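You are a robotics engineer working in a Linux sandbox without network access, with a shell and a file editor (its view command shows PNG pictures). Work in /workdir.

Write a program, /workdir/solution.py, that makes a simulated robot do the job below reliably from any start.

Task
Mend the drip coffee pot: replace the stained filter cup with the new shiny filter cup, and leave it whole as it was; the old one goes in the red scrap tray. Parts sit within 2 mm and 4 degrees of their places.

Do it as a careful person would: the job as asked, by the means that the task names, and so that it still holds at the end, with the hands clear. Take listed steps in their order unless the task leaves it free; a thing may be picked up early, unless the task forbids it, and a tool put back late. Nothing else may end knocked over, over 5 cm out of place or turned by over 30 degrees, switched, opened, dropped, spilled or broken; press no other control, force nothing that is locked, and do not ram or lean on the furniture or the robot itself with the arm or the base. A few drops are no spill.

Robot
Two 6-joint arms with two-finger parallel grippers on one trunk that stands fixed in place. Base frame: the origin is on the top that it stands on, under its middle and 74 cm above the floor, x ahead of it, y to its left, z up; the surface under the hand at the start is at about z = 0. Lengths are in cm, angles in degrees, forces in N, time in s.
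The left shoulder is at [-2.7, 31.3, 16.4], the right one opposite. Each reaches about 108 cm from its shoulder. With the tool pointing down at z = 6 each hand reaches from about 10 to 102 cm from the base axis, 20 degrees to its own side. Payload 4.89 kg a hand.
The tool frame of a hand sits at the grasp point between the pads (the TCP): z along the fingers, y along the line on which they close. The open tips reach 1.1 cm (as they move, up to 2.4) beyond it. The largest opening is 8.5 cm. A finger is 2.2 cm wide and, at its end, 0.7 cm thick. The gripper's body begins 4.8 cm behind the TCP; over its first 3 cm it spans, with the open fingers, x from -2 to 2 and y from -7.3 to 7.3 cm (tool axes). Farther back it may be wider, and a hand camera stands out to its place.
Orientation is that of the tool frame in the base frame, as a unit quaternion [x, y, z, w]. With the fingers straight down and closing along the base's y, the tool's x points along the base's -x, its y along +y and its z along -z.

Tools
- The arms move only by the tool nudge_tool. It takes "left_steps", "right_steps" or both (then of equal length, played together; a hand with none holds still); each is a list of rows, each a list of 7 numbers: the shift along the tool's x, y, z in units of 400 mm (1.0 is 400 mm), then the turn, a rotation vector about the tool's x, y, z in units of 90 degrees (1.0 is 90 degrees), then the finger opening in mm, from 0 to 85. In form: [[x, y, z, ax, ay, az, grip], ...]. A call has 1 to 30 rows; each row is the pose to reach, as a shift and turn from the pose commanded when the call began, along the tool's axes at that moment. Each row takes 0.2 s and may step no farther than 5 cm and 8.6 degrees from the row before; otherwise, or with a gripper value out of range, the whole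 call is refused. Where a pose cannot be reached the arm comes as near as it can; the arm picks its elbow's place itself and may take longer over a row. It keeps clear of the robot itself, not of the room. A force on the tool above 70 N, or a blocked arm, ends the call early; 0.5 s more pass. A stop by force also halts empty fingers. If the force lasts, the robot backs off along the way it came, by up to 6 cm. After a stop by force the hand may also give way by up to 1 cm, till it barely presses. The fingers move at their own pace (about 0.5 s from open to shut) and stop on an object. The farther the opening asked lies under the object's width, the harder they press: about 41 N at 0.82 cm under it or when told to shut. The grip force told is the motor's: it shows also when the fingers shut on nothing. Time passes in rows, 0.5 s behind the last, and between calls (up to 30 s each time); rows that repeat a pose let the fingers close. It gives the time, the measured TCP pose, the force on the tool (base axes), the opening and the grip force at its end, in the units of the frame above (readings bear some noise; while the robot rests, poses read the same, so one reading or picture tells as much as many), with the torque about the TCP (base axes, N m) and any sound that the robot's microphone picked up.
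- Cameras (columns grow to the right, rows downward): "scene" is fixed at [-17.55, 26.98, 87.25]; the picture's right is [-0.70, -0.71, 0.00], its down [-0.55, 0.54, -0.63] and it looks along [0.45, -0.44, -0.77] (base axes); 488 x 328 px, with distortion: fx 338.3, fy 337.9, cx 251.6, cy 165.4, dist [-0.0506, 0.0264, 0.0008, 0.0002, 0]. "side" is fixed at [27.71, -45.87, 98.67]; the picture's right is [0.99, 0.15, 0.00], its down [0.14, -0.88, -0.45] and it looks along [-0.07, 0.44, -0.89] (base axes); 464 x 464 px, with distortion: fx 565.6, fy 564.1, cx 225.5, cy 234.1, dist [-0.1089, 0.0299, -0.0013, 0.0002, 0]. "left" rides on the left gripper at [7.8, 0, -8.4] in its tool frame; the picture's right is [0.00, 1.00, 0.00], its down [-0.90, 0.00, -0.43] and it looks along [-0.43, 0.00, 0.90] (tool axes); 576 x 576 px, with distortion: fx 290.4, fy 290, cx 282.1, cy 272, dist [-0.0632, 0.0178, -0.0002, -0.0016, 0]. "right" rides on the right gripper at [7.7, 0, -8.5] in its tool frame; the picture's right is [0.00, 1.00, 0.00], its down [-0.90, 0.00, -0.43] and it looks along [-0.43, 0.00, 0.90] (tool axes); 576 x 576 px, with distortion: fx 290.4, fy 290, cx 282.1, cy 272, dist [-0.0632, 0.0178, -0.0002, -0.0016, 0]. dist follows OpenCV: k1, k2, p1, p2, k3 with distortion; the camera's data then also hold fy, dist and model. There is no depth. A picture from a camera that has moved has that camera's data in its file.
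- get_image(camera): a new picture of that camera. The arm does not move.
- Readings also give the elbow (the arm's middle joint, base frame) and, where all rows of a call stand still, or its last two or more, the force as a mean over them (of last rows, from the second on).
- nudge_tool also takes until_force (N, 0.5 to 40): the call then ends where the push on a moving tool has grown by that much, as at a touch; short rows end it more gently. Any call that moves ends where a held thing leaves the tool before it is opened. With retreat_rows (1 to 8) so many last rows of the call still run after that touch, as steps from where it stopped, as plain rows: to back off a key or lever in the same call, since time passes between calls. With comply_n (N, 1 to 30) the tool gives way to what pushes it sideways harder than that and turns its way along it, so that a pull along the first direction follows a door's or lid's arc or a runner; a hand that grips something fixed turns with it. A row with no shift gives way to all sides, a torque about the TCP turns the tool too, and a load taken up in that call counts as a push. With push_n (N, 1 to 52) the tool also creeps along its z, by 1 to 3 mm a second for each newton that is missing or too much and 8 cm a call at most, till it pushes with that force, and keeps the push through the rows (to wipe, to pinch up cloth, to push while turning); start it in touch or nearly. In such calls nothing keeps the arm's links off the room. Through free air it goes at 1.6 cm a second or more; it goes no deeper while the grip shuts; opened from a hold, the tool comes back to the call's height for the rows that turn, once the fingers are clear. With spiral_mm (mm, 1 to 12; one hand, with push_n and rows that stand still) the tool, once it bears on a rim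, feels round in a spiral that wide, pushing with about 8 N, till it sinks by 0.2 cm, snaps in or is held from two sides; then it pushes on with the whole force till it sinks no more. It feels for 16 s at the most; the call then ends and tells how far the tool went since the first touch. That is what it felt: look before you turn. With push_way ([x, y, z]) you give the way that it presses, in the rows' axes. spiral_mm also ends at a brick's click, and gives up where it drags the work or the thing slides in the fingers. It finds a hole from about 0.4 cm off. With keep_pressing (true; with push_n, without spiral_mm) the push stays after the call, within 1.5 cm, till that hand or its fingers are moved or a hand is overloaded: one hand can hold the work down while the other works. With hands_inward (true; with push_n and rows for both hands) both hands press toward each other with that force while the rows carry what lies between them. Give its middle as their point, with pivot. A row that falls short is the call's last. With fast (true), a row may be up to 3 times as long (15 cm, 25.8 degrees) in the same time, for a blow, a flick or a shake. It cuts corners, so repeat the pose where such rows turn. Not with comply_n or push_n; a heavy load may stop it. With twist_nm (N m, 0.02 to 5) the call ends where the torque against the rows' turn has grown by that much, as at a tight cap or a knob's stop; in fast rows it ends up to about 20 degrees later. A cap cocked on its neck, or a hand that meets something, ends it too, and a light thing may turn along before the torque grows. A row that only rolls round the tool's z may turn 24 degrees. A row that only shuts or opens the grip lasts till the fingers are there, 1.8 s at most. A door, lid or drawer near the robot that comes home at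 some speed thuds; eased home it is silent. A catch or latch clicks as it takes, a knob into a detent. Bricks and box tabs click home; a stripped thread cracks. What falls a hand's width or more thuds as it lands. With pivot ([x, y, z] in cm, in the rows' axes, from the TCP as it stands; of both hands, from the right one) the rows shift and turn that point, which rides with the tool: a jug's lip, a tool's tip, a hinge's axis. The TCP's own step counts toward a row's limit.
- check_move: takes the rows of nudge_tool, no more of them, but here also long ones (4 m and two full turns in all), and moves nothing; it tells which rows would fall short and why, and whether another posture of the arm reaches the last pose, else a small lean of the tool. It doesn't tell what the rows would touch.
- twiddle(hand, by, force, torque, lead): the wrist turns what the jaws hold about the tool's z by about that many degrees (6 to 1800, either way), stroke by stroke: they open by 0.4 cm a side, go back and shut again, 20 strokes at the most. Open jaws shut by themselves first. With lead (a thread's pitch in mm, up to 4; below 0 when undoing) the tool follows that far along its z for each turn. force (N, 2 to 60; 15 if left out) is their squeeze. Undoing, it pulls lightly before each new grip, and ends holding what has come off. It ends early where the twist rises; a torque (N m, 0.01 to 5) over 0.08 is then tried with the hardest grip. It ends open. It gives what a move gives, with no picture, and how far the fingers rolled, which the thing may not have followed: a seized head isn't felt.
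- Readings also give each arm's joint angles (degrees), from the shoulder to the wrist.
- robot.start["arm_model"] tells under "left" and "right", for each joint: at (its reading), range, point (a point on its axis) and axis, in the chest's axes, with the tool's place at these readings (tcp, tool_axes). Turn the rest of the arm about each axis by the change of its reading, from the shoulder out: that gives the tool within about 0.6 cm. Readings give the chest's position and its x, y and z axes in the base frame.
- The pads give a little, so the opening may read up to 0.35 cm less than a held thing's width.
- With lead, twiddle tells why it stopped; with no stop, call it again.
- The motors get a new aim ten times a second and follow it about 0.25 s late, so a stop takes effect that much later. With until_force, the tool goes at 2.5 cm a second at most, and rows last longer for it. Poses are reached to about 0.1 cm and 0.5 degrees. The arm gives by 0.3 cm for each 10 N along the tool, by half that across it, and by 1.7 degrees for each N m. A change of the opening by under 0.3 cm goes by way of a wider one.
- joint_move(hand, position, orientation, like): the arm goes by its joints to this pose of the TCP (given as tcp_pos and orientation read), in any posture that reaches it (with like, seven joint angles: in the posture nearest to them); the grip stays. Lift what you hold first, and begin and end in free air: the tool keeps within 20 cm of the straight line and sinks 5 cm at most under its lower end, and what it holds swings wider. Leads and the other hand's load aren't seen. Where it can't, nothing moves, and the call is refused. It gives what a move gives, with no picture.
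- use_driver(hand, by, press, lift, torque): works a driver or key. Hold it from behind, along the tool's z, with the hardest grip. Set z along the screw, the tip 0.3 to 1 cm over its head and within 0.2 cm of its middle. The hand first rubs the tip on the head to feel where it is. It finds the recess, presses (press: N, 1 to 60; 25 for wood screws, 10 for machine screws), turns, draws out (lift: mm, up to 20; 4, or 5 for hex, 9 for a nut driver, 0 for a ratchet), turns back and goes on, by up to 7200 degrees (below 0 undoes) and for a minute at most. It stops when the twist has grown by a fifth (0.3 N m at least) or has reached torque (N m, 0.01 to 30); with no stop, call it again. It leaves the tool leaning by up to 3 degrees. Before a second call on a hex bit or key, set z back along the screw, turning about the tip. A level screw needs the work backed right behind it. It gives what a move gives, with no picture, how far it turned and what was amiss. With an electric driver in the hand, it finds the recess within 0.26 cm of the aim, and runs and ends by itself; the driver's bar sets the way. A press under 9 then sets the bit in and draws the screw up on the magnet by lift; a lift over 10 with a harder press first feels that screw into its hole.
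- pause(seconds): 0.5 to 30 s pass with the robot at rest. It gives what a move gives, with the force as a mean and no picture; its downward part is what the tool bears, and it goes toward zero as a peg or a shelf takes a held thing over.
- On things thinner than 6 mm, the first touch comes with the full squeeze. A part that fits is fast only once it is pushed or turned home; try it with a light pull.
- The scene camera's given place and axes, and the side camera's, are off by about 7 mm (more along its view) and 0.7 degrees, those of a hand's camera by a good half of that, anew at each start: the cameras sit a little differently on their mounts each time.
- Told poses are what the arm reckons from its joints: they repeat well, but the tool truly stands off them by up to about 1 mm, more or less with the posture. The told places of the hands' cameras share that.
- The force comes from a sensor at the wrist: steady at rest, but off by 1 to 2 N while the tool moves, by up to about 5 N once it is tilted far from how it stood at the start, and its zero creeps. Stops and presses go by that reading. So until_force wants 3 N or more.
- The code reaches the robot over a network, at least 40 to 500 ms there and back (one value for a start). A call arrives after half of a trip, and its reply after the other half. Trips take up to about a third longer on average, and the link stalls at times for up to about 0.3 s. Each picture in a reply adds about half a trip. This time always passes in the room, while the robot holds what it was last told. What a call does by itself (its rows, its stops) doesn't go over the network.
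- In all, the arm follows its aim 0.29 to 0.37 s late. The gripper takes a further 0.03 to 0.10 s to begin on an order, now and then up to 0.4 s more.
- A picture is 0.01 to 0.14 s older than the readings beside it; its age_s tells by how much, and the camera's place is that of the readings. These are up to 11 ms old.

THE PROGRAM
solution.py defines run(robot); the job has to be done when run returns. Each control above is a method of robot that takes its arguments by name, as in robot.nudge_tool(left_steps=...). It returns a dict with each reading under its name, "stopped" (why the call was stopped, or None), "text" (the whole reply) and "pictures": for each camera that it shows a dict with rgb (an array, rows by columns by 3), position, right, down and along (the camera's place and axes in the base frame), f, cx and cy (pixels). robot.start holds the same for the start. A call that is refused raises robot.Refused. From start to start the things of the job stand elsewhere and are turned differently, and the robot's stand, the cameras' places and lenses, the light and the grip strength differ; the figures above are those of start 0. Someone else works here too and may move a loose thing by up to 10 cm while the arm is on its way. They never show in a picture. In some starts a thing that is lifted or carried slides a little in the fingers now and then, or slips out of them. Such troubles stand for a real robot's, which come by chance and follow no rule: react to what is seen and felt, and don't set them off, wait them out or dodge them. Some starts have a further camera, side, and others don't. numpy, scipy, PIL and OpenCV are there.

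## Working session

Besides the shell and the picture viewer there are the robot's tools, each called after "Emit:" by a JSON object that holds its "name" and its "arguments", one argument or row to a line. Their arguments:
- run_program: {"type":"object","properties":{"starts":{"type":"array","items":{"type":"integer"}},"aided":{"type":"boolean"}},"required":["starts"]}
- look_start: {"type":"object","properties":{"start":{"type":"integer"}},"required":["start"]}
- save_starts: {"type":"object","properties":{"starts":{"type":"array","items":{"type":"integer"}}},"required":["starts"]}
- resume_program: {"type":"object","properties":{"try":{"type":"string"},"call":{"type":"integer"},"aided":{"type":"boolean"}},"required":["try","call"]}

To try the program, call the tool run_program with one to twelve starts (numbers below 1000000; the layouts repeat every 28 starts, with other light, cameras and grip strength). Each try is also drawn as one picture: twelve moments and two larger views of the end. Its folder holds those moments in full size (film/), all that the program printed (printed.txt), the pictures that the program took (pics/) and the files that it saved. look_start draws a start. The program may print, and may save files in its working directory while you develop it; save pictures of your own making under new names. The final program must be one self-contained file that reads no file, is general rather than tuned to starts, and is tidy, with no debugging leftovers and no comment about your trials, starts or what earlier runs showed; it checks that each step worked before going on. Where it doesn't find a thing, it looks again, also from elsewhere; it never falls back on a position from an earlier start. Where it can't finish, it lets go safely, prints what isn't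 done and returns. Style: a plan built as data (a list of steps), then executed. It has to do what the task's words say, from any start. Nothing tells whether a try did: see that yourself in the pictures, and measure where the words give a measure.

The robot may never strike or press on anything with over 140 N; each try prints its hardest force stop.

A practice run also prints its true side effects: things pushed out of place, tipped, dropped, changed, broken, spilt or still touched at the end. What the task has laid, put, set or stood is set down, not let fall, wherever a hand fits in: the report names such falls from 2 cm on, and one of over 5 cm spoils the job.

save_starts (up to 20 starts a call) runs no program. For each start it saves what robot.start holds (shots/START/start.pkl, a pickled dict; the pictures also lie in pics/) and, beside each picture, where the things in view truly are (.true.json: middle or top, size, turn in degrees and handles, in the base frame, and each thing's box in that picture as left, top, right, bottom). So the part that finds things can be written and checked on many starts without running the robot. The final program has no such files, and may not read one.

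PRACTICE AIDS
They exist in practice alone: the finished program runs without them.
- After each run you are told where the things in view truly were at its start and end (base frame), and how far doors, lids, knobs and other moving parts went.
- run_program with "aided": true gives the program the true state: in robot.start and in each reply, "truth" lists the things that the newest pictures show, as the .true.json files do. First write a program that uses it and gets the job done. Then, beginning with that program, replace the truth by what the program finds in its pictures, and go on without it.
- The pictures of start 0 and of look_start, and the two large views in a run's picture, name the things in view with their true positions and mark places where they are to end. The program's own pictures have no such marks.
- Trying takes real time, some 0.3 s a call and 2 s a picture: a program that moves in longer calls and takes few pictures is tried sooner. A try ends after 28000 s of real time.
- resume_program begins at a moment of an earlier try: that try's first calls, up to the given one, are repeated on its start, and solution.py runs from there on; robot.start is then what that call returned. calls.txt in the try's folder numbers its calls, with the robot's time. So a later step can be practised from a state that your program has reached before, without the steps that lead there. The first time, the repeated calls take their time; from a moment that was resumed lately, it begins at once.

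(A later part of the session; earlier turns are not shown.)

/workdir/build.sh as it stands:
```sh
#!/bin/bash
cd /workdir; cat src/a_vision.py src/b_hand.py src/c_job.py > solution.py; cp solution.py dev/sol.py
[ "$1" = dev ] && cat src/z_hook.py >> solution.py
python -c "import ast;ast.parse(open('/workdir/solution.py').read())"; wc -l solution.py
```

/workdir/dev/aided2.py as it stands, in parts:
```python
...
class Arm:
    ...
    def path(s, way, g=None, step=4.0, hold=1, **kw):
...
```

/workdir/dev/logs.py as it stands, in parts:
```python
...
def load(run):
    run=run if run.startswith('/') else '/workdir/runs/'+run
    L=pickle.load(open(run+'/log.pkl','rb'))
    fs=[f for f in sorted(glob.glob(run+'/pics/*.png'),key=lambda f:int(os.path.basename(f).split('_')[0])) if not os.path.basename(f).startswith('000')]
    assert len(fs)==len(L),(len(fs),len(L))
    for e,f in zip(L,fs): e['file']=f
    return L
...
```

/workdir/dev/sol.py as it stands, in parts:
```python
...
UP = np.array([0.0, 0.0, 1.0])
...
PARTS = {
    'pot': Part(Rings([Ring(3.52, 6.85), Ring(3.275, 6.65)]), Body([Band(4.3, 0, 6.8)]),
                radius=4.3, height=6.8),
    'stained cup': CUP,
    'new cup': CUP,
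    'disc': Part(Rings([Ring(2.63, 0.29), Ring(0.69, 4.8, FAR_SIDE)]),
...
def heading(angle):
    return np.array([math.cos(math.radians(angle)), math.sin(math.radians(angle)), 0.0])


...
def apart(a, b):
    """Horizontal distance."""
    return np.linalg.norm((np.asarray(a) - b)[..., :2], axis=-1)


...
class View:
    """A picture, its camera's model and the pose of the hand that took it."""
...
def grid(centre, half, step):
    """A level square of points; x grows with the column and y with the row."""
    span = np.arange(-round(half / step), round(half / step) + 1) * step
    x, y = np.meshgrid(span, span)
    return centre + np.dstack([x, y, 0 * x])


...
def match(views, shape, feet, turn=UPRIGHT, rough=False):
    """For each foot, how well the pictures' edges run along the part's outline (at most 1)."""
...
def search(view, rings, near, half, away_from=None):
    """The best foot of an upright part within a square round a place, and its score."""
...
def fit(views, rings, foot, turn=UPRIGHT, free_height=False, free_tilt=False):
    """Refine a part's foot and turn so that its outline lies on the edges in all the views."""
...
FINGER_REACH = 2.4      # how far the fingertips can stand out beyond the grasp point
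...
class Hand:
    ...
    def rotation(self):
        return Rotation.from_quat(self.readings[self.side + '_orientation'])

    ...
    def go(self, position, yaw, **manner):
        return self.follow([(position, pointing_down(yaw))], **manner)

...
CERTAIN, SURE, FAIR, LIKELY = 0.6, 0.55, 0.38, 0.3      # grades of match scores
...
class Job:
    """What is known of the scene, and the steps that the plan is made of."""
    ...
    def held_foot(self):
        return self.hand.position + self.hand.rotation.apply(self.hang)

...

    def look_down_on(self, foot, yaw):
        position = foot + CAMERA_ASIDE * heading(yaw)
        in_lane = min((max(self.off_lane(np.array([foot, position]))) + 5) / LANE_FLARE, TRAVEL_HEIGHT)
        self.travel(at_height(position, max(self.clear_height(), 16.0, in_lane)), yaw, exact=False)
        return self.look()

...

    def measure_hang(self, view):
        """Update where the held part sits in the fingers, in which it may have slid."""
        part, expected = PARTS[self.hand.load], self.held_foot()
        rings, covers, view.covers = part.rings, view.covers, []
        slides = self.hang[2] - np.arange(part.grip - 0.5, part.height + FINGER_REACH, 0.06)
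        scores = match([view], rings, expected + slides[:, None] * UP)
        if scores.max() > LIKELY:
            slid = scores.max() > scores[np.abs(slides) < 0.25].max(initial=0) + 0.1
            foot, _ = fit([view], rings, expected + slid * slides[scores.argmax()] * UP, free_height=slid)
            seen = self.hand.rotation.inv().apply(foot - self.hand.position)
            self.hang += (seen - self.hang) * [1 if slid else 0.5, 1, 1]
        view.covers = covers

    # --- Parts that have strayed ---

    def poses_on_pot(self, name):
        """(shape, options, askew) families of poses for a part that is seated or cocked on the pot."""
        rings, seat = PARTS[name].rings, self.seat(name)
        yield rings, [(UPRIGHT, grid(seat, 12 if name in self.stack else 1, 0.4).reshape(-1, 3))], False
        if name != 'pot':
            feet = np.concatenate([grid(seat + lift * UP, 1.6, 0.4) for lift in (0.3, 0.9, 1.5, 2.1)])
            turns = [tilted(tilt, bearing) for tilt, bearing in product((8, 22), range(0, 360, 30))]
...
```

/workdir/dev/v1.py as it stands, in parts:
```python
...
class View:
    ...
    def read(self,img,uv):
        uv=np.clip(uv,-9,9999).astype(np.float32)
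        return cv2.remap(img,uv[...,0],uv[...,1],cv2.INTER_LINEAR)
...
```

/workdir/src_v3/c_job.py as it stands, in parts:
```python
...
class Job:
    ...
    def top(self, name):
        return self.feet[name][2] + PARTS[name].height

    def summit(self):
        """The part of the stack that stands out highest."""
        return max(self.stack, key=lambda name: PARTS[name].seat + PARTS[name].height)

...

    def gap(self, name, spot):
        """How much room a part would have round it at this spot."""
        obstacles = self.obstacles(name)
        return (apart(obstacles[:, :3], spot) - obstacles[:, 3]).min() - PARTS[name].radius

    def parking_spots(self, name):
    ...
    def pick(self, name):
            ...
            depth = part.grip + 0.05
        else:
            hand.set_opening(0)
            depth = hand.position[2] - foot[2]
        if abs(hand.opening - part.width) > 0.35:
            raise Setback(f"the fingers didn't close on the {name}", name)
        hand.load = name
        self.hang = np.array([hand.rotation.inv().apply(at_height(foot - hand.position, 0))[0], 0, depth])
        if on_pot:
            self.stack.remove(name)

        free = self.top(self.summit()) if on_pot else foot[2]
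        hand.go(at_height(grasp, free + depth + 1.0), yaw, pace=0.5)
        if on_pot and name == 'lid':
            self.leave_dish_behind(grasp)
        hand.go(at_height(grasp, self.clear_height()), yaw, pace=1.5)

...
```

```bash
cd /workdir; python - <<'E'
p='src/c_job.py'; s=open(p).read()
s=s.replace('''    def gap(self, name, spot):
        """How much room a part would have round it at this spot."""
        obstacles = self.obstacles(name)
        return (apart(obstacles[:, :3], spot) - obstacles[:, 3]).min() - PARTS[name].radius
''','''    def gap(self, name, spots):
        """How much room a part would have round it at each of these spots."""
        obstacles = self.obstacles(name)
        return (apart(obstacles[:, :3], spots[..., None, :]) - obstacles[:, 3]).min(-1) - PARTS[name].radius

    def way_out(self, name):
        """The least shift that takes a part on the floor clear of what might overhang it."""
        shifts = grid(np.zeros(3), 4, 0.25).reshape(-1, 3)
        lack = np.maximum(0.5 - self.gap(name, self.feet[name] + shifts), 0)
        return shifts[(apart(shifts, 0) + 10 * lack).argmin()]
''')
s=s.replace('''        if on_pot:
            self.stack.remove(name)

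        free = self.top(self.summit()) if on_pot else foot[2]
''','''        if on_pot:
            self.stack.remove(name)
        else:
            grasp = grasp + self.way_out(name)
            hand.go(grasp + 0.3 * UP, yaw, pace=0.5)

        free = self.top(self.summit()) if on_pot else foot[2]
''')
open(p,'w').write(s)
E
./build.sh dev; grep -n "self.gap" src/c_job.py
```

```text
1466 solution.py
124:        lack = np.maximum(0.5 - self.gap(name, self.feet[name] + shifts), 0)
133:            for spot in sorted(spots, key=lambda spot: -self.gap(name, spot)):
135:                if distinct and self.gap(name, spot) > 0.5 and apart(spot, 0) > TRUNK_BERTH:
387:                merit = swing / 40 - crowding + min(self.gap(name, top), 0) - abs(yaw) / 360
```

Emit:
{"name": "run_program", "arguments": {
  "starts": [112,121,118],
  "aided": true
}}

```text
start 112: the program ran to its end; ended at 356 s after 187 calls; force stops 0; side effects: none; picture: runs/034_start112/film.png
truly, at the start (base frame, cm): drip pot middle [21.8, -11.5, 4.2], turned -92.0 degrees; shiny filter cup middle [24.4, -23.8, 4.2], turned 178.0 degrees; drip pot lid middle [21.8, -11.4, 14.5], turned -92.0 degrees; stained filter cup middle [21.8, -11.4, 9.4], turned -92.0 degrees; scrap top [25.9, 14.2, 0.4], turned -91.0 degrees; drip coffee pot leaflet middle [44.9, -12.4, 13.3], turned -93.0 degrees; kitchen scale middle [78.0, -40.0, 16.9], turned 0.0 degrees; dial middle [75.0, -14.0, 20.8], turned to 0.0 degrees (shut 0.0, open 355.0); kitchen scale tare button middle [83.5, -48.6, 17.9], slid to -0.0 (shut 0.0, open 0.2); kitchen timer middle [75.0, -14.0, 17.7], turned 0.0 degrees
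truly, at the end (base frame, cm): drip pot middle [21.8, -11.5, 4.2], turned -92.0 degrees; shiny filter cup middle [21.8, -11.4, 9.4], turned -92.0 degrees; drip pot lid middle [21.8, -11.4, 14.5], turned -92.0 degrees; stained filter cup middle [26.1, 13.9, 3.8], turned -91.0 degrees; scrap top [25.9, 14.2, 0.4], turned -91.0 degrees; drip coffee pot leaflet middle [44.9, -12.4, 13.3], turned -93.0 degrees; coffee board middle [21.8, -11.4, 0.4], turned -92.0 degrees
truly, parts that move: dial turns from 0 (shut) to 355 (open) degrees: 0 at the start, 0 to 0 on the way, 0 at the end; kitchen scale tare button slides from 0 (shut) to 2 (open) mm: -0 at the start, -0 to -0 on the way, -0 at the end; bag clip jaw turns from 0 (shut) to 110 (open) degrees: -0 at the start, -0 to -0 on the way, -0 at the end
Done: the pot is whole with the new cup, and the stained cup is in the tray. @187

start 121: the program ran to its end; ended at 420 s after 239 calls; force stops 0; side effects: none; picture: runs/034_start121/film.png
truly, at the start (base frame, cm): drip pot middle [15.7, -11.6, 4.2], turned -90.0 degrees; shiny filter cup middle [18.7, -23.9, 4.2], turned -180.0 degrees; drip pot lid middle [15.7, -11.5, 14.5], turned -90.0 degrees; stained filter cup middle [15.7, -11.5, 9.4], turned -90.0 degrees; scrap top [16.2, 17.8, 0.4], turned -103.0 degrees; dial middle [70.0, -14.0, 20.8], turned to 0.0 degrees (shut 0.0, open 355.0); drip coffee pot leaflet middle [39.3, -8.9, 13.3], turned -91.0 degrees; kitchen timer middle [70.0, -14.0, 17.7], turned 0.0 degrees; empty can middle [87.0, -10.0, 21.9], turned 0.0 degrees; kitchen scale middle [73.0, -40.0, 16.9], turned 0.0 degrees; empty can middle [84.0, -23.0, 21.9], turned 0.0 degrees
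truly, at the end (base frame, cm): drip pot middle [15.7, -11.6, 4.2], turned -90.0 degrees; shiny filter cup middle [15.8, -11.5, 9.4], turned -90.0 degrees; drip pot lid middle [15.8, -11.5, 14.5], turned -86.0 degrees; stained filter cup middle [16.3, 17.4, 3.8], turned -91.0 degrees; scrap top [16.2, 17.8, 0.4], turned -103.0 degrees; drip coffee pot leaflet middle [39.3, -8.9, 13.3], turned -91.0 degrees; coffee board middle [15.7, -11.5, 0.4], turned -90.0 degrees
truly, parts that move: dial turns from 0 (shut) to 355 (open) degrees: 0 at the start, 0 to 0 on the way, 0 at the end; bag clip jaw turns from 0 (shut) to 110 (open) degrees: -0 at the start, -0 to -0 on the way, -0 at the end; white pastry box lid flap turns from 90 (shut) to 0 (open) degrees: 0 at the start, 0 to 0 on the way, 0 at the end
put the press disc back: the disc slipped out of the fingers @159
Done: the pot is whole with the new cup, and the stained cup is in the tray. @239

start 118: the program ran to its end; ended at 389 s after 221 calls; force stops 0; side effects: none; picture: runs/034_start118/film.png
truly, at the start (base frame, cm): drip pot middle [15.7, -11.6, 4.2], turned -90.0 degrees; shiny filter cup middle [18.7, -23.9, 4.2], turned -180.0 degrees; drip pot lid middle [15.7, -11.5, 14.5], turned -90.0 degrees; stained filter cup middle [15.7, -11.5, 9.4], turned -90.0 degrees; scrap top [15.2, 16.6, 0.4], turned -88.0 degrees; drip coffee pot leaflet middle [39.3, -7.1, 13.3], turned -82.0 degrees; dial middle [70.0, -14.0, 20.8], turned to 0.0 degrees (shut 0.0, open 355.0); kitchen timer middle [70.0, -14.0, 17.7], turned 0.0 degrees; kitchen scale middle [73.0, -40.0, 16.9], turned 0.0 degrees; coffee board middle [15.7, -11.5, 0.4], turned -90.0 degrees; kitchen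 scale tare button middle [78.5, -48.6, 17.9], slid to -0.0 (shut 0.0, open 0.2)
truly, at the end (base frame, cm): drip pot middle [15.7, -11.6, 4.2], turned -90.0 degrees; shiny filter cup middle [15.8, -11.5, 9.4], turned -90.0 degrees; drip pot lid middle [15.6, -11.6, 14.5], turned -90.0 degrees; stained filter cup middle [15.4, 16.2, 3.8], turned -90.0 degrees; scrap top [15.2, 16.6, 0.4], turned -88.0 degrees; drip coffee pot leaflet middle [39.3, -7.1, 13.3], turned -82.0 degrees; coffee board middle [15.7, -11.5, 0.4], turned -90.0 degrees
truly, parts that move: dial turns from 0 (shut) to 355 (open) degrees: 0 at the start, 0 to 0 on the way, 0 at the end; kitchen scale tare button slides from 0 (shut) to 2 (open) mm: -0 at the start, -0 to -0 on the way, -0 at the end; bag clip jaw turns from 0 (shut) to 110 (open) degrees: -0 at the start, -0 to -0 on the way, -0 at the end
put the lid back: the lid wouldn't go in and needs a fresh grip @196
Done: the pot is whole with the new cup, and the stained cup is in the tray. @221
```

```bash
cd /workdir; awk '$1>=168 || /^ /' runs/034_start118/trace.txt | tail -n 125 | grep -v reach | sed 's/transfer\///; s/look_down_on/ldo/' | cut -c1-215 | sed -n '18,85p'; grep -E "LOWER|FOUND|!!!|heard" runs/034_start121/trace.txt | cut -c1-250
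```

```text
     search dish half 0.8 d [-0.08  0.    0.  ] score 0.88
     fit dish n2 [ 10.2  -24.52   0.8 ] d [-0.01 -0.01 -0.  ] tilt 0.0
     search stained cup half 2.0 d [0.   0.08 0.  ] score 0.87
     fit stained cup n1 [ 15.91 -11.46   6.  ] d [-0.01 -0.03  0.  ] tilt 0.0
     fit dish n1 [ 15.94 -11.42  15.29] d [0.05 0.07 0.  ] tilt 0.0
     search stained cup half 1.0 d [ 0.   -0.08  0.  ] score 0.82
  LOWER dish -0.06 hang [-0.06  0.07  3.25]
     search dish half 0.3 d [0.08 0.   0.  ] score 0.81
     search dish half 0.3 d [-0.32  0.24  0.  ] score 0.07
     search dish half 1.0 d [0. 0. 0.] score 0.94
     fit dish n2 [ 15.85 -11.48  11.64] d [-0.02 -0.    0.04] tilt 0.2
     fit dish n1 [ 15.84 -11.48  11.61] d [-0.03  0.    0.01] tilt 0.0
     search lid half 2.0 d [0. 0. 0.] score 0.84
     fit lid n1 [19.65  0.71  0.8 ] d [-0.02 -0.03  0.  ] tilt 0.0
168 pick/travel t305 [19.65  0.71  9.5 ] err [-0.04 -0.03 -0.04] yaw -0 op 2.85 F [0.2, 0.2, 0.0]   
169 PIC 46 pick/look
     search lid half 0.16 d [0.08 0.   0.  ] score 0.82
     search lid half 0.8 d [0.08 0.   0.  ] score 0.82
     fit lid n2 [19.67  0.71  0.81] d [0.01 0.   0.  ] tilt 0.0
170 pick t308 [19.67  0.71  6.11] err [ 0.08  0.04 -0.05] yaw 0 op 2.85 F [0.1, 0.2, 0.2]   
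171 pick t310 [19.75  0.75  6.06] err [ 0.   -0.01  0.01] yaw 0 op 1.79 F [0.1, -0.1, 0.6]   
172 pick t311 [19.67  0.71  6.41] err [-0.07 -0.01  0.06] yaw -0 op 1.79 F [0.2, 0.8, -0.5]  HELD err [0.14 0.02 0.11] tilt 0 
173 pick t312 [19.67  0.71  7.07] err [ 0.03 -0.07 -0.07] yaw 0 op 1.79 F [-0.2, 0.4, -0.5]  HELD err [0.1  0.01 0.04] tilt 0 
174 pick t315 [19.67  0.71 21.8 ] err [-0.02  0.01  0.06] yaw -0 op 1.79 F [-0.2, 0.4, -0.8]  HELD err [0.15 0.05 0.1 ] tilt 0 
175 put_on_pot/insert/sight/ldo/travel t318 [ 22.84 -11.48  21.8 ] err [0.01 0.02 0.03] yaw -0 op 1.79 F [-0.2, 0.3, -0.8]  HELD err [0.1  0.05 0.07] tilt 0 
176 PIC 47 put_on_pot/insert/sight/ldo/look
     search dish half 2.0 d [0. 0. 0.] score 0.94
     fit dish n1 [ 15.84 -11.47  11.6 ] d [-0.    0.01  0.  ] tilt 0.0
177 put_on_pot/insert/carry_over/travel t320 [ 15.94 -11.47  21.8 ] err [-0.01 -0.05  0.  ] yaw 0 op 1.79 F [0.4, 0.2, -0.6]  HELD err [ 0.15 -0.05  0.04] tilt 0 
178 PIC 48 put_on_pot/insert/carry_over/look
     fit lid n1 [ 15.87 -11.48  16.54] d [0.03 0.07 0.  ] tilt 0.0
     search dish half 1.0 d [-0.72  0.08  0.  ] score 0.59
179 put_on_pot/insert/sight/ldo/travel t323 [ 22.84 -11.47  21.8 ] err [ 0.01  0.06 -0.05] yaw -0 op 1.79 F [0.0, -0.1, -0.1]  HELD err [0.16 0.1  0.09] tilt 0 
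180 PIC 49 put_on_pot/insert/sight/ldo/look
     search dish half 2.0 d [0. 0. 0.] score 0.94
     fit dish n1 [ 15.82 -11.47  11.6 ] d [-0.02 -0.01  0.  ] tilt 0.0
181 put_on_pot/insert/carry_over/travel t325 [ 15.92 -11.55  21.8 ] err [-0.06 -0.08 -0.02] yaw -0 op 1.79 F [0.2, -0.2, -0.6]  HELD err [0.1  0.01 0.02] tilt 0 
182 PIC 50 put_on_pot/insert/carry_over/look
     fit lid n1 [ 15.79 -11.58  16.52] d [-0.    0.01  0.  ] tilt 0.0
     search dish half 1.0 d [-0.72 -0.08  0.  ] score 0.61
183 put_on_pot/insert/sight/ldo/travel t328 [ 22.82 -11.47  21.8 ] err [0.05 0.06 0.02] yaw -0 op 1.79 F [-0.1, 0.0, -0.5]  HELD err [0.12 0.08 0.06] tilt 0 
184 PIC 51 put_on_pot/insert/sight/ldo/look
     search dish half 2.0 d [0. 0. 0.] score 0.94
     fit dish n1 [ 15.86 -11.49  11.6 ] d [ 0.04 -0.02  0.  ] tilt 0.0
185 put_on_pot/insert/carry_over/travel t330 [ 16.02 -11.57  21.8 ] err [-0.03 -0.03  0.08] yaw 0 op 1.79 F [0.2, 0.6, -0.1]  HELD err [0.08 0.07 0.02] tilt 0 
186 PIC 52 put_on_pot/insert/carry_over/look
     fit lid n1 [ 15.89 -11.57  16.62] d [ 0.01 -0.05  0.  ] tilt 0.0
     search dish half 1.0 d [-0.72  0.08  0.  ] score 0.61
188 put_on_pot/put_on_board/carry_over/travel t334 [ 10.75 -24.1   21.8 ] err [-0.02 -0.04 -0.07] yaw -0 op 1.79 F [-0.1, 0.5, -0.4]  HELD err [0.19 0.01 0.07] tilt 0 
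189 PIC 53 put_on_pot/put_on_board/carry_over/look
     fit lid n1 [ 10.67 -24.07  16.47] d [-0.02  0.02  0.  ] tilt 0.0
190 put_on_pot/put_on_board/set_down/lower t335 [ 10.76 -24.12  21.73] err [-0.01 -0.01  0.  ] yaw -0 op 1.79 F [0.1, 0.1, -0.3]  HELD err [0.14 0.02 0.07] tilt 0 
192 put_on_pot/put_on_board/set_down/lower t343 [ 10.76 -24.12   7.06] err [ 0.   -0.01  0.01] yaw 0 op 1.79 F [-0.3, -0.2, -0.2]  HELD err [0.14 0.03 0.11] tilt 0 
193 put_on_pot/put_on_board/set_down/lower t346 [ 10.76 -24.12   5.26] err [ 0.   -0.    0.85] yaw -0 op 1.79 F [-0.1, 0.1, 0.5] stopped in row 10 (left hand): HELD err [0.11 0.05 0.05] tilt 0 
  LOWER lid 0.05 hang [0.08 0.06 5.26]
194 put_on_pot/put_on_board/set_down/let_go t347 [ 10.76 -24.12   6.11] err [-0.01  0.   -0.01] yaw -0 op 2.85 F [-0.2, 0.1, 0.1]   
195 put_on_pot/put_on_board/set_down/let_go t349 [ 10.75 -24.12   9.55] err [0.01 0.02 0.05] yaw -0 op 2.85 F [-0.1, 0.4, -0.3]   
196 PIC 54 put_on_pot/put_on_board/set_down/let_go/look
     search lid half 0.3 d [ 0.   -0.08  0.  ] score 0.87
     search lid half 0.3 d [-0.32  0.32  0.  ] score 0.25
     search lid half 1.0 d [0.08 0.   0.  ] score 0.87
197 recover t352 [ 10.76 -24.1   18.4 ] err [ 0.07  0.01 -0.01] yaw -0 op 2.85 F [0.0, 0.3, -0.3]   
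199 pick/sight/ldo/travel t354 [ 17.68 -24.06  18.4 ] err [-0.06  0.06 -0.06] yaw -0 op 2.85 F [0.0, 0.5, -0.7]   
200 PIC 55 pick/sight/ldo/look
     search lid half 2.0 d [ 0.  -0.1  0. ] score 0.81
     fit lid n1 [ 10.77 -24.12   0.8 ] d [0.1  0.04 0.  ] tilt 0.0
202 pick/travel t357 [ 10.77 -24.12   9.5 ] err [ 0.09 -0.04 -0.  ] yaw -0 op 2.85 F [-0.1, 0.3, -0.1]   
203 PIC 56 pick/look
  LOWER lid 0.04 hang [-0.04  0.03  5.35]
  LOWER dish -0.02 hang [-0.01  0.09  3.3 ]
  LOWER disc -0.09 hang [-0.    0.03  5.5 ]
  LOWER stained cup -0.01 hang [0.04 0.07 4.56]
  LOWER new cup 0.00 hang [-0.02  0.07  4.58]
  LOWER disc 5.52 hang [-0.02  0.04  7.26]
  LOWER disc 5.82 hang [-0.02 -0.    7.26]
  LOWER disc 5.82 hang [-0.02 -0.    7.26]
159 put_on_pot/put_on_board/carry_over/travel t289 [ 17.65 -24.22  20.9 ] err [-0.02  0.05  0.11] yaw -0 op 0.0 F [-0.3, 0.1, 0.7]   ['heard: thud']
!!! put the press disc back: the disc slipped out of the fingers
  FOUND disc middle [ 17.45 -24.05   3.3 ] tilt 0 bearing 0 ['pot', 'new cup'] TRUE ([17.5, -24.1, 3.3], 0)
  LOWER disc 0.00 hang [0.   0.02 5.47]
  LOWER dish -0.03 hang [-0.    0.03  3.34]
  LOWER lid -0.06 hang [0.02 0.01 5.34]
!!! Done: the pot is whole with the new cup, and the stained cup is in the tray.
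```

```bash
cd /workdir; grep -n -B22 -A32 "LOWER disc 5.52" runs/034_start121/trace.txt | grep -v reach | sed 's/transfer\///; s/look_down_on/ldo/; s/put_on_pot\///; s/err \[[^]]*\] yaw/yaw/' | cut -c1-200; cat dev/t12.py | head -40
```

```text
259-121 pick/travel t233 [ 10.8  -24.27  10.  ] yaw 0 op 2.29 F [0.1, 0.0, 0.5]   
260-122 PIC 34 pick/look
261-     search disc half 0.16 d [-0.08  0.    0.  ] score 0.93
262-     search disc half 0.8 d [-0.08  0.    0.  ] score 0.93
263-     fit disc n2 [ 10.79 -24.27   0.79] d [-0.01 -0.   -0.01] tilt 0.0
264-123 pick t236 [ 10.79 -24.27   6.29] yaw 0 op 2.29 F [0.1, -0.2, 0.3]   
265-124 pick t237 [ 10.8  -24.34   6.3 ] yaw 0 op 1.41 F [0.2, -0.4, 1.0]   
266-125 pick t239 [ 10.79 -24.27   6.59] yaw -0 op 1.41 F [0.2, -0.3, 0.2]  HELD err [ 0.09 -0.02  0.  ] tilt 0 
267-126 pick t240 [ 10.79 -24.27   7.31] yaw 0 op 1.41 F [-0.1, 0.1, -0.3]  HELD err [ 0.08 -0.03 -0.03] tilt 0 
268-127 pick t243 [ 10.79 -24.27  20.9 ] yaw 0 op 1.36 F [0.0, -0.1, -0.5]  HELD err [0.74 0.04 0.86] tilt 0 
269-128 insert/sight/ldo/travel t246 [ 22.8  -11.47  20.9 ] yaw -0 op 1.36 F [0.4, -0.6, 0.1]  HELD err [0.74 0.02 0.92] tilt 0 
270-129 PIC 35 insert/sight/ldo/look
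271-     search stained cup half 2.0 d [0. 0. 0.] score 0.91
272-     fit stained cup n1 [ 15.82 -11.48   6.  ] d [ 0.02 -0.01  0.  ] tilt 0.0
273-130 insert/carry_over/travel t249 [ 15.78 -11.48  20.9 ] yaw 0 op 1.36 F [0.3, 0.1, 0.1]  HELD err [0.71 0.06 0.87] tilt 0 
274-131 PIC 36 insert/carry_over/look
275-     fit disc n1 [ 15.73 -11.4   13.63] d [0.02 0.04 0.02] tilt 0.0
276-     search stained cup half 1.0 d [-0.1 -0.1  0. ] score 0.69
277-132 insert/lower t250 [ 15.76 -11.52  20.89] yaw -0 op 1.36 F [0.2, 0.0, -0.2]  HELD err [ 0.76  0.   -0.87] tilt 0 
278-133 insert/lower t252 [ 15.76 -11.52  20.56] yaw 0 op 1.36 F [-0.5, 0.2, 1.0]  HELD err [ 0.74  0.09 -0.89] tilt 0 
279-134 insert/lower t255 [ 15.76 -11.52  12.86] yaw 0 op 1.36 F [0.2, -0.1, 1.5] stopped in row 12 (left hand): HELD err [ 0.77  0.08 -0.88] tilt 0 
280:  LOWER disc 5.52 hang [-0.02  0.04  7.26]
281-135 insert t256 [ 15.75 -11.56  20.9 ] yaw 0 op 1.36 F [0.3, -0.4, -0.4]  HELD err [ 0.83  0.06 -0.86] tilt 0 
282-136 insert/sight/ldo/travel t259 [ 22.82 -11.48  20.9 ] yaw -0 op 1.36 F [-0.2, 0.2, 0.3]  HELD err [ 0.84  0.02 -0.56] tilt 0 
283-137 PIC 37 insert/sight/ldo/look
284-     search stained cup half 2.0 d [0. 0. 0.] score 0.88
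285-     fit stained cup n1 [ 15.8  -11.46   6.  ] d [-0.01  0.02  0.  ] tilt 0.0
286-138 insert/carry_over/travel t261 [ 15.76 -11.51  20.9 ] yaw 0 op 1.36 F [0.6, 0.0, 0.3]  HELD err [ 0.79  0.02 -0.59] tilt 0 
287-139 PIC 38 insert/carry_over/look
288-     fit disc n1 [ 15.68 -11.52  13.71] d [-0.01 -0.04 -0.  ] tilt 0.0
289-     search stained cup half 1.0 d [0.1 0.  0. ] score 0.76
290-140 insert/lower t263 [ 15.76 -11.47  20.97] yaw 0 op 1.36 F [0.7, -0.3, -0.1]  HELD err [ 0.81 -0.02 -0.53] tilt 0 
291-141 insert/lower t264 [ 15.76 -11.47  20.56] yaw -0 op 1.36 F [-0.3, -0.2, 0.2]  HELD err [ 0.78 -0.03 -0.52] tilt 0 
292-142 insert/lower t267 [ 15.76 -11.47  12.86] yaw -0 op 1.36 F [-0.1, -0.5, 1.2] stopped in row 9 (left hand):  HELD err [ 0.78 -0.02 -0.58] tilt 0 
293-  LOWER disc 5.82 hang [-0.02 -0.    7.26]
294-143 insert t268 [ 15.76 -11.42  20.9 ] yaw -0 op 1.36 F [0.2, -0.2, -0.3]  HELD err [ 0.76 -0.05 -0.53] tilt 0 
295-144 insert/sight/ldo/travel t270 [ 22.8  -11.46  20.9 ] yaw 0 op 1.36 F [-0.1, -0.3, 0.0]  HELD err [ 0.75  0.01 -0.59] tilt 0 
296-145 PIC 39 insert/sight/ldo/look
297-     search stained cup half 2.0 d [0. 0. 0.] score 0.89
298-     fit stained cup n1 [ 15.79 -11.47   6.  ] d [-0.01 -0.01  0.  ] tilt 0.0
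299-146 insert/carry_over/travel t273 [ 15.84 -11.48  20.9 ] yaw -0 op 1.36 F [0.6, -0.3, -0.5]  HELD err [ 0.76  0.02 -0.58] tilt 0 
300-147 PIC 40 insert/carry_over/look
301-     search stained cup half 1.0 d [0. 0. 0.] score 0.74
302-148 insert/lower t274 [ 15.84 -11.48  20.88] yaw 0 op 1.36 F [0.2, -0.2, 0.2]  HELD err [ 0.77  0.01 -0.6 ] tilt 0 
303-149 insert/lower t276 [ 15.84 -11.48  20.56] yaw 0 op 1.36 F [0.2, -0.3, -0.2]  HELD err [ 0.78 -0.01 -0.54] tilt 0 
304-150 insert/lower t278 [ 15.84 -11.48  12.86] yaw 0 op 1.36 F [0.2, -0.8, 1.1] stopped in row 11 (left hand): HELD err [ 0.78 -0.03 -0.58] tilt 0 
305-  LOWER disc 5.82 hang [-0.02 -0.    7.26]
306-151 insert t280 [ 15.86 -11.53  20.9 ] yaw 0 op 1.36 F [0.0, -0.6, -0.2]  HELD err [ 0.77 -0.02 -0.56] tilt 0 
308-153 put_on_board/carry_over/travel t283 [ 21.6  -24.19  20.9 ] yaw -0 op 1.36 F [0.1, 0.0, 0.0]  HELD err [ 0.75  0.   -0.55] tilt 0 
309-154 PIC 41 put_on_board/carry_over/look
311-156 put_on_board/carry_over/travel t286 [ 10.8  -24.19  20.9 ] yaw 0 op 1.36 F [0.3, -0.1, 0.3]  HELD err [ 0.78  0.01 -0.58] tilt 1 
312-157 PIC 42 put_on_board/carry_over/look
import sys,glob,os; sys.path[:0]=['dev']
from sol import *; from logs import *; from t8 import N
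from collections import defaultdict
R=defaultdict(list)
for f in sorted(glob.glob('runs/01[5-9]*/log.pkl')+glob.glob('runs/0[23]*/log.pkl')):
    for e in load(f.split('/')[1]):
        if e['tag'].endswith('carry_over/look') and e['truth']:
            n=e['held']; T={t['name']:t for t in e['truth']}.get(N[n])
            if not T or T['tilt']>3: continue
            Q=Rotation.from_quat(e['q']); v=View(pic(e),e['mount'],(e['p'],Q,e['opening']))
            j=Job.__new__(Job); j.hand=type('H',(),dict(load=n,position=e['p'],rotation=Q))(); j.hang=np.array(e['hang'],float); h=j.hang.copy(); j.measure_hang(v)
            err=j.held_foot()-np.r_[T['centre'][:2],T['centre'][2]-PARTS[n].height/2]; R[n].append(err)
            if abs(err).max()>0.25 or (abs(j.hang-h).max()>0.7 and len(R[n])%3==0): print(f.split('/')[1],n,'hang',h,j.hang,'err',err)
for n,r in R.items(): print(n,len(r),'max err',np.abs(r).max(0))
for name,c,yaw,tray,cup in (('A15',(15.7,-11.5),90,(17,15),(18.7,-23.9)),('A16',(15.9,-10.7),90,(16.3,16.1),(18.8,-23.1)),('A22',(21.8,-11.4),88,(26,14),(24.4,-23.8)),('A26',(25.7,-11.5),90,(29,15),(28.7,-23.9)),('B',(39.3,-3.5),90,(37,-33),(36.3,8.9))):
  for dx in ((-.6,0,.6) if name=='A15' else (0,)):
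    j=Job.__new__(Job); j.board=Rectangle(at_height(c,.8)+[dx,0,0],yaw,BOARD_SIZE); j.tray=Rectangle(at_height(tray,.4),0,TRAY_SIZE); j.feet={}; j.stack=list(AS_FOUND); j.off_axis=dict.fromkeys(PARTS,np.zeros(3))
    H=lambda y:type('H',(),dict(load=None,base=np.array([6,y,0.]),position=np.array([20,0,30.]),rotation=pointing_down(0),can_follow=lambda s,w:True))(); j.hands={'left':H(42),'right':H(-42)}; j.hand=j.hands['left']
    j.note('lid',at_height(c,12.2)); j.note('new cup',at_height(cup,.8)); o=[]
    for n in('lid','dish','disc'):
        j.stack.remove(n); S=j.parking_spots(n); j.feet[n]=S[0]; y=j.free_yaw(n,S[0]); o.append('%s %s gap %.1f yaw %d crowd %.1f (%d)'%(n,S[0].round(1),j.gap(n,S[0]),y,j.crowding(n,S[0]+PARTS[n].grip*UP,pointing_down(y),2.5),len(S)))
    j.feet['stained cup']=j.tray.centre
    print(name,*o,'cup yaw %d'%j.free_yaw('new cup',j.feet['new cup']),len(j.parking_spots('new cup')),sep=' | ')
```

```bash
cd /workdir; python - <<'E'
p='src/c_job.py'; s=open(p).read()
a=s.index('    def measure_hang'); b=s.index('    # --- Parts that have strayed')
s=s[:a]+'''    def measure_hang(self, view):
        """Update where the held part sits in the fingers, along and across which it may have slid."""
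        hand, part = self.hand, PARTS[self.hand.load]
        covers, view.covers = view.covers, []
        depths = np.arange(part.grip - 0.5, part.height + FINGER_REACH, 0.08)
        hangs = np.array([(x, self.hang[1], z) for x, z in product(np.arange(-1.6, 1.6, 0.06), depths)])
        scores = match([view], part.rings, hand.position + hand.rotation.apply(hangs))
        if scores.max() > LIKELY:
            unmoved = np.linalg.norm(hangs - self.hang, axis=1) < 0.25
            slid = scores.max() > scores[unmoved].max(initial=0) + 0.1
            if slid:
                self.hang = hangs[scores.argmax()]
            foot, _ = fit([view], part.rings, self.held_foot(), free_height=slid)
            seen = hand.rotation.inv().apply(foot - hand.position)
            self.hang += (seen - self.hang) * [1 if slid else 0.5, 1, 1]
        view.covers = covers

'''+s[b:]
open(p,'w').write(s)
E
./build.sh dev; cat > dev/t13.py <<'E'
import sys,glob,os; sys.path[:0]=['dev']
from sol import *; from logs import *; from t8 import N
from collections import defaultdict
np.set_printoptions(precision=2,suppress=True,linewidth=200)
R=defaultdict(list); H=defaultdict(list)
for f in sorted(glob.glob('runs/01[5-9]*/log.pkl')+glob.glob('runs/0[23]*/log.pkl')):
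    for i,e in enumerate(load(f.split('/')[1])):
        if e['tag'].endswith('carry_over/look') and e['truth']:
            n=e['held']; T={t['name']:t for t in e['truth']}.get(N[n])
            if not T: continue
            Q=Rotation.from_quat(e['q']); v=View(pic(e),e['mount'],(e['p'],Q,e['opening']))
            true=np.r_[T['centre'][:2],T['centre'][2]-PARTS[n].height/2]; th=Q.inv().apply(true-e['p'])
            j=Job.__new__(Job); j.hand=type('H',(),dict(load=n,position=e['p'],rotation=Q))(); j.hang=np.array(e['hang'],float); h=j.hang.copy(); j.measure_hang(v)
            err=j.held_foot()-true
            moved=np.linalg.norm(th-[0,0,PARTS[n].grip])>0.35
            if not moved and T['tilt']<=3: R[n].append(err)
            if moved or abs(err).max()>0.25 or T['tilt']>3: print(f.split('/')[1],i,n,'was',h,'now',j.hang,'true',th,'tilt',T['tilt'],'err',err)
            if 'insert' in e['tag']:
                st=e['stack']; m=max(st,key=lambda k:PARTS[k].seat+PARTS[k].height)
                v.covers=[(j.held_foot()+r.height*UP,r.radius) for r in PARTS[n].rings]
                here=search(v,PARTS[m].rings,e['feet'][m],0.16)[1]; ft,nb=search(v,PARTS[m].rings,e['feet'][m],1.0)
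                fake=[search(v,PARTS[m].rings,e['feet'][m]+d*heading(a),0.16)[1] for d in (0.7,3) for a in (0,90,180,270)]
                H[n].append((here,nb,apart(ft,e['feet'][m]),max(fake[:4]),max(fake[4:])))
for n,r in R.items(): print(n,len(r),'max err',np.abs(r).max(0))
for n,r in H.items():
    r=np.array(r); print(n,len(r),'here pct',np.percentile(r[:,0],[0,5,50]),'nb-here max',np.sort(r[:,1]-r[:,0])[-4:],'fake .7',np.percentile(r[:,3],[50,100]),'fake 3',np.percentile(r[:,4],[50,100]))
E
time python dev/t13.py
```

```text
1470 solution.py
015_start40 9 lid was [0.04 0.   5.6 ] now [-0.02  0.05  5.6 ] true [-0.03 -0.02  5.34] tilt 0 err [-0.01  0.07 -0.26]
015_start41 9 lid was [-0.   0.   5.6] now [-0.09 -0.02  5.59] true [0.01 0.04 5.34] tilt 0 err [ 0.1  -0.06 -0.25]
015_start42 9 lid was [0.01 0.   5.6 ] now [-0.05  0.07  5.6 ] true [-0.12 -0.02  5.29] tilt 0 err [-0.07  0.09 -0.31]
015_start43 9 lid was [-0.07  0.    5.6 ] now [-0.1  -0.02  5.6 ] true [-0.06 -0.03  5.31] tilt 0 err [ 0.03  0.01 -0.29]
015_start45 9 lid was [-0.01  0.    5.6 ] now [-0.04 -0.01  5.6 ] true [0.06 0.03 5.3 ] tilt 0 err [ 0.1  -0.04 -0.3 ]
015_start46 9 lid was [0.01 0.   5.6 ] now [-0.03  0.02  5.6 ] true [ 0.03 -0.03  5.34] tilt 0 err [ 0.06  0.04 -0.26]
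015_start46 38 dish was [0.05 0.03 3.29] now [0.11 0.05 3.29] true [ 0.05 -0.06  3.23] tilt 10 err [-0.06  0.11 -0.06]
015_start46 40 dish was [0.17 0.05 3.29] now [0.18 0.07 3.29] true [0.03 0.03 3.28] tilt 11 err [-0.15  0.04 -0.01]
015_start46 42 dish was [0.19 0.07 3.29] now [0.18 0.1  3.3 ] true [ 0.04 -0.02  3.21] tilt 11 err [-0.14  0.13 -0.09]
015_start46 44 dish was [0.17 0.1  3.3 ] now [0.18 0.07 3.3 ] true [ 0.02 -0.02  3.31] tilt 11 err [-0.16  0.09  0.01]
015_start46 45 dish was [0.19 0.07 3.3 ] now [0.2  0.05 3.3 ] true [ 0.04 -0.03  3.25] tilt 11 err [-0.16  0.08 -0.05]
015_start47 9 lid was [-0.05  0.    5.6 ] now [-0.09 -0.08  5.6 ] true [-0.08 -0.04  5.29] tilt 0 err [ 0.01 -0.04 -0.31]
015_start48 9 lid was [-0.04  0.    5.6 ] now [-0.01  0.03  5.6 ] true [-0.03 -0.02  5.32] tilt 0 err [-0.02  0.05 -0.28]
015_start49 9 lid was [0.03 0.   5.6 ] now [-0.05  0.07  5.6 ] true [-0.02 -0.01  5.29] tilt 0 err [ 0.03  0.08 -0.31]
015_start50 9 lid was [-0.03  0.    5.6 ] now [0.   0.09 5.6 ] true [0.01 0.03 5.32] tilt 0 err [ 0.01  0.06 -0.28]
015_start50 46 lid was [0.03 0.   5.32] now [-1.17  0.07  6.57] true [-0.02 -0.02  5.34] tilt 0 err [ 1.15  0.09 -1.23]
015_start51 9 lid was [-0.   0.   5.6] now [ 0.04 -0.08  5.6 ] true [ 0.1  -0.06  5.3 ] tilt 0 err [ 0.06 -0.02 -0.3 ]
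016_start44 9 lid was [-0.01  0.    5.6 ] now [-0.04 -0.    5.6 ] true [0.02 0.09 5.29] tilt 0 err [ 0.06 -0.1  -0.31]
016_start51 9 lid was [-0.04  0.    5.6 ] now [-0.   -0.08  5.6 ] true [0.02 0.05 5.31] tilt 0 err [ 0.02 -0.13 -0.29]
030_start22 11 lid was [ 0.01 -0.04  5.35] now [ 0.03 -0.03  5.35] true [ 0.06 -0.01  5.1 ] tilt 0 err [ 0.03 -0.02 -0.25]
030_start25 30 new cup was [0.01 0.   4.57] now [0.16 0.   6.96] true [0.06 0.01 7.02] tilt 0 err [-0.1  -0.01  0.06]
030_start25 32 new cup was [0.01 0.   4.57] now [ 0.15 -0.02  7.  ] true [0.04 0.08 7.03] tilt 0 err [-0.11 -0.1   0.03]
030_start25 34 new cup was [0.01 0.   4.57] now [0.15 0.01 6.98] true [0.01 0.02 7.03] tilt 0 err [-0.14 -0.02  0.05]
030_start25 35 new cup was [0.01 0.   4.57] now [ 0.08 -0.06  6.96] true [0.09 0.04 7.05] tilt 1 err [-0.1  -0.01  0.09]
030_start25 43 new cup was [0.01 0.   4.57] now [ 0.12 -0.05  6.97] true [-0.04  0.03  7.01] tilt 0 err [-0.16 -0.07  0.04]
030_start25 45 new cup was [0.01 0.   4.57] now [ 0.12 -0.01  6.99] true [0.04 0.04 6.98] tilt 1 err [-0.08 -0.05 -0.01]
030_start25 47 new cup was [0.01 0.   4.57] now [ 0.13 -0.06  7.01] true [ 0.02 -0.    6.99] tilt 1 err [-0.12 -0.06 -0.02]
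030_start25 49 new cup was [0.01 0.   4.57] now [ 0.11 -0.09  7.07] true [ 0.   -0.    7.02] tilt 1 err [-0.11 -0.09 -0.05]
030_start25 51 new cup was [0.01 0.   4.57] now [ 0.18 -0.1   7.04] true [0.04 0.01 7.01] tilt 1 err [-0.14 -0.11 -0.03]
030_start25 53 new cup was [0.01 0.   4.57] now [ 0.13 -0.03  7.03] true [0.03 0.03 7.04] tilt 0 err [-0.11 -0.07  0.01]
030_start25 55 new cup was [0.01 0.   4.57] now [ 0.1  -0.02  7.06] true [0.04 0.   7.03] tilt 1 err [-0.06 -0.02 -0.03]
030_start25 57 new cup was [0.01 0.   4.57] now [ 0.09 -0.12  7.05] true [ 0.03 -0.04  7.04] tilt 1 err [-0.06 -0.08 -0.01]
030_start25 59 new cup was [0.01 0.   4.57] now [ 0.17 -0.03  7.02] true [0.04 0.01 7.07] tilt 0 err [-0.13 -0.04  0.05]
030_start25 61 new cup was [0.01 0.   4.57] now [ 0.18 -0.1   7.  ] true [-0.01 -0.01  6.99] tilt 0 err [-0.19 -0.09 -0.01]
030_start25 63 new cup was [0.01 0.   4.57] now [ 0.17 -0.1   7.04] true [ 0.01 -0.03  7.1 ] tilt 0 err [-0.16 -0.07  0.06]
030_start25 65 new cup was [0.01 0.   4.57] now [ 0.16 -0.07  7.08] true [-0.01  0.02  7.13] tilt 0 err [-0.17 -0.09  0.05]
030_start25 67 new cup was [0.01 0.   4.57] now [ 0.15 -0.03  7.04] true [ 0.02 -0.03  7.06] tilt 0 err [-0.13 -0.01  0.02]
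030_start25 69 new cup was [0.01 0.   4.57] now [ 0.15 -0.02  7.05] true [0.07 0.06 7.09] tilt 0 err [-0.08 -0.09  0.04]
030_start25 71 new cup was [0.01 0.   4.57] now [ 0.14 -0.06  7.05] true [-0.01  0.02  7.05] tilt 1 err [-0.15 -0.09  0.  ]
030_start25 73 new cup was [0.01 0.   4.57] now [ 0.16 -0.02  7.07] true [0.05 0.07 7.05] tilt 0 err [-0.11 -0.09 -0.02]
030_start25 75 new cup was [0.01 0.   4.57] now [ 0.12 -0.02  7.04] true [0.04 0.04 7.11] tilt 0 err [-0.08 -0.06  0.07]
030_start25 77 new cup was [0.01 0.   4.57] now [ 0.13 -0.12  7.01] true [ 0.04 -0.01  7.  ] tilt 0 err [-0.1  -0.11 -0.01]
030_start25 79 new cup was [0.01 0.   4.57] now [ 0.07 -0.05  7.24] true [-0.14 -0.01  7.32] tilt 0 err [-0.21 -0.03  0.08]
030_start25 81 new cup was [0.01 0.   4.57] now [ 0.11 -0.08  7.21] true [-0.08 -0.04  7.3 ] tilt 0 err [-0.19 -0.04  0.09]
030_start25 83 new cup was [0.01 0.   4.57] now [ 0.08 -0.07  7.22] true [-0.06  0.02  7.26] tilt 0 err [-0.14 -0.08  0.04]
030_start25 85 new cup was [0.01 0.   4.57] now [ 0.1  -0.1   7.25] true [-0.07 -0.05  7.26] tilt 0 err [-0.17 -0.05  0.01]
030_start25 87 new cup was [0.01 0.   4.57] now [ 0.07 -0.01  7.24] true [-0.04 -0.02  7.26] tilt 0 err [-0.11  0.01  0.02]
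030_start25 89 new cup was [0.01 0.   4.57] now [ 0.09 -0.1   7.26] true [-0.05 -0.02  7.29] tilt 0 err [-0.14 -0.08  0.03]
034_start121 36 disc was [0.08 0.03 7.26] now [0.74 0.   6.28] true [ 0.71 -0.06  6.39] tilt 0 err [-0.03  0.06  0.11]
034_start121 38 disc was [0.08 0.03 7.26] now [0.73 0.02 6.62] true [0.77 0.02 6.67] tilt 0 err [ 0.04 -0.    0.05]
034_start121 40 disc was [0.08 0.03 7.26] now [0.76 0.02 6.62] true [ 0.74 -0.02  6.68] tilt 0 err [-0.02  0.05  0.06]
034_start121 41 disc was [0.08 0.03 7.26] now [0.73 0.03 6.61] true [ 0.73 -0.01  6.71] tilt 0 err [0.   0.03 0.1 ]
034_start121 42 disc was [0.08 0.03 7.26] now [0.77 0.03 6.49] true [ 0.77 -0.01  6.69] tilt 1 err [-0.    0.03  0.19]
lid 94 max err [1.15 0.16 1.23]
dish 92 max err [0.19 0.15 0.09]
disc 88 max err [0.18 0.16 0.11]
stained cup 43 max err [0.15 0.15 0.1 ]
new cup 42 max err [0.17 0.14 0.05]
new cup 69 here pct [0.   0.   0.82] nb-here max [0.39 0.4  0.43 0.45] fake .7 [0.5  0.69] fake 3 [0.1  0.25]
disc 44 here pct [0.75 0.75 0.84] nb-here max [0. 0. 0. 0.] fake .7 [0.41 0.52] fake 3 [0.71 0.92]
dish 47 here pct [0.68 0.71 0.77] nb-here max [0. 0. 0. 0.] fake .7 [0.37 0.41] fake 3 [0.78 0.94]
lid 42 here pct [0.25 0.31 0.4 ] nb-here max [0.18 0.18 0.25 0.26] fake .7 [0.41 0.61] fake 3 [0.36 0.44]
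real	1m55.874s
user	1m41.317s
sys	0m2.238s
```

```bash
cd /workdir; cat > dev/t14.py <<'E'
import sys,glob,os; sys.path[:0]=['dev']
from sol import *; from logs import *; from t8 import N
from collections import defaultdict
from multiprocessing import Pool
np.set_printoptions(precision=2,suppress=True,linewidth=200)
def one(f):
    out=[]
    for i,e in enumerate(load(f.split('/')[1])):
        if e['tag'].endswith('carry_over/look') and e['truth']:
            n=e['held']; T={t['name']:t for t in e['truth']}.get(N[n]); part=PARTS[n]
            if not T or T['tilt']>3: continue
            Q=Rotation.from_quat(e['q']); v=View(pic(e),e['mount'],(e['p'],Q,e['opening']))
            true=np.r_[T['centre'][:2],T['centre'][2]-PARTS[n].height/2]; th=Q.inv().apply(true-e['p'])
            depths=np.arange(part.grip-0.5,part.height+FINGER_REACH,0.08)
            hangs=np.array([(x,e['hang'][1],z) for x,z in product(np.arange(-1.6,1.6,0.06),depths)])
            sc=match([v],part.rings,e['p']+Q.apply(hangs))
            d=np.linalg.norm(hangs-th,axis=1)
            nom=np.linalg.norm(hangs-[0,0,part.grip],axis=1)<0.25
            far=np.where(d>0.6,sc,-1)
            out.append((n,f.split('/')[1],i,sc[d<0.25].max(),far.max(),hangs[far.argmax()],sc[nom].max(),np.linalg.norm(th-[0,0,part.grip])>0.45,'insert' in e['tag']))
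    return out
R=sum(Pool(4).map(one,sorted(glob.glob('runs/01[5-9]*/log.pkl')+glob.glob('runs/0[23]*/log.pkl'))),[])
for n in PARTS:
  for ins in (0,1):
    r=[x for x in R if x[0]==n and not x[7] and x[8]==ins]
    if not r: continue
    a=np.array([(x[3],x[4]) for x in r]); print(n,ins,len(r),'true',np.percentile(a[:,0],[0,10,50]),'far',np.percentile(a[:,1],[50,90,100]))
    for x in sorted(r,key=lambda x:x[3]-x[4])[:3]: print('    ',x[1],x[2],'%.2f %.2f'%(x[3],x[4]),x[5])
for x in [x for x in R if x[7]][::3]: print('slid',x[:3],'true %.2f far %.2f nominal %.2f'%(x[3],x[4],x[6]))
E
nproc; time python dev/t14.py
```

```text
2
stained cup 0 43 true [0.54 0.68 0.77] far [0.42 0.47 0.52]
     015_start51 19 0.54 0.45 [-0.16  0.    5.12]
     032_start0 24 0.66 0.47 [-0.22 -0.12  4.96]
     015_start42 19 0.60 0.38 [-0.4   0.    5.04]
new cup 1 42 true [0.48 0.57 0.7 ] far [0.39 0.45 0.47]
     015_start42 24 0.49 0.35 [0.08 0.   4.  ]
     015_start50 24 0.48 0.33 [-1.18  0.    5.92]
     015_start49 24 0.56 0.41 [-0.28  0.    5.2 ]
disc 0 47 true [0.64 0.71 0.8 ] far [0.58 0.67 0.75]
     032_start25 19 0.83 0.75 [ 0.26 -0.07  5.  ]
     032_start24 19 0.76 0.67 [ 0.32 -0.07  5.  ]
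     018_start48 15 0.68 0.58 [0.32 0.04 5.  ]
disc 1 41 true [0.51 0.6  0.7 ] far [0.53 0.59 0.63]
     015_start50 30 0.56 0.54 [0.74 0.   5.88]
     015_start42 30 0.60 0.56 [0.74 0.   5.8 ]
     015_start44 30 0.58 0.52 [-0.16  0.    6.12]
dish 0 49 true [0.59 0.69 0.78] far [0.63 0.74 0.87]
     015_start44 12 0.76 0.86 [-1.54  0.    4.72]
     016_start44 12 0.87 0.87 [-1.54  0.    4.8 ]
     015_start41 12 0.81 0.80 [-1.48  0.    4.8 ]
dish 1 43 true [0.53 0.66 0.72] far [0.65 0.74 0.8 ]
     015_start50 40 0.73 0.77 [-1.54  0.06  4.88]
     032_start26 42 0.69 0.72 [-1.48  0.06  4.64]
     020_start53 53 0.78 0.80 [-1.48 -0.05  4.72]
lid 0 52 true [0.65 0.69 0.78] far [0.63 0.74 0.75]
     021_start59 36 0.66 0.75 [-0.46 -0.02  5.84]
     015_start45 9 0.73 0.75 [-0.52  0.    5.84]
     020_start59 33 0.72 0.73 [-0.64  0.01  5.92]
lid 1 42 true [0.52 0.64 0.71] far [0.67 0.71 0.75]
     015_start50 46 0.52 0.66 [-1.12  0.    6.56]
     034_start121 61 0.64 0.72 [-1.12  0.01  6.64]
     015_start43 44 0.61 0.66 [-1.18  0.    6.48]
slid ('new cup', '030_start25', 30) true 0.84 far 0.50 nominal 0.20
slid ('new cup', '030_start25', 35) true 0.62 far 0.52 nominal 0.17
slid ('new cup', '030_start25', 47) true 0.89 far 0.55 nominal 0.18
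slid ('new cup', '030_start25', 53) true 0.92 far 0.59 nominal 0.15
slid ('new cup', '030_start25', 59) true 0.90 far 0.58 nominal 0.16
slid ('new cup', '030_start25', 65) true 0.86 far 0.61 nominal 0.15
slid ('new cup', '030_start25', 71) true 0.87 far 0.58 nominal 0.15
slid ('new cup', '030_start25', 77) true 0.72 far 0.57 nominal 0.20
slid ('new cup', '030_start25', 83) true 0.82 far 0.54 nominal 0.14
slid ('new cup', '030_start25', 89) true 0.75 far 0.53 nominal 0.13
slid ('disc', '034_start121', 40) true 0.84 far 0.71 nominal -0.03
real	0m48.362s
user	1m23.077s
sys	0m3.262s
```

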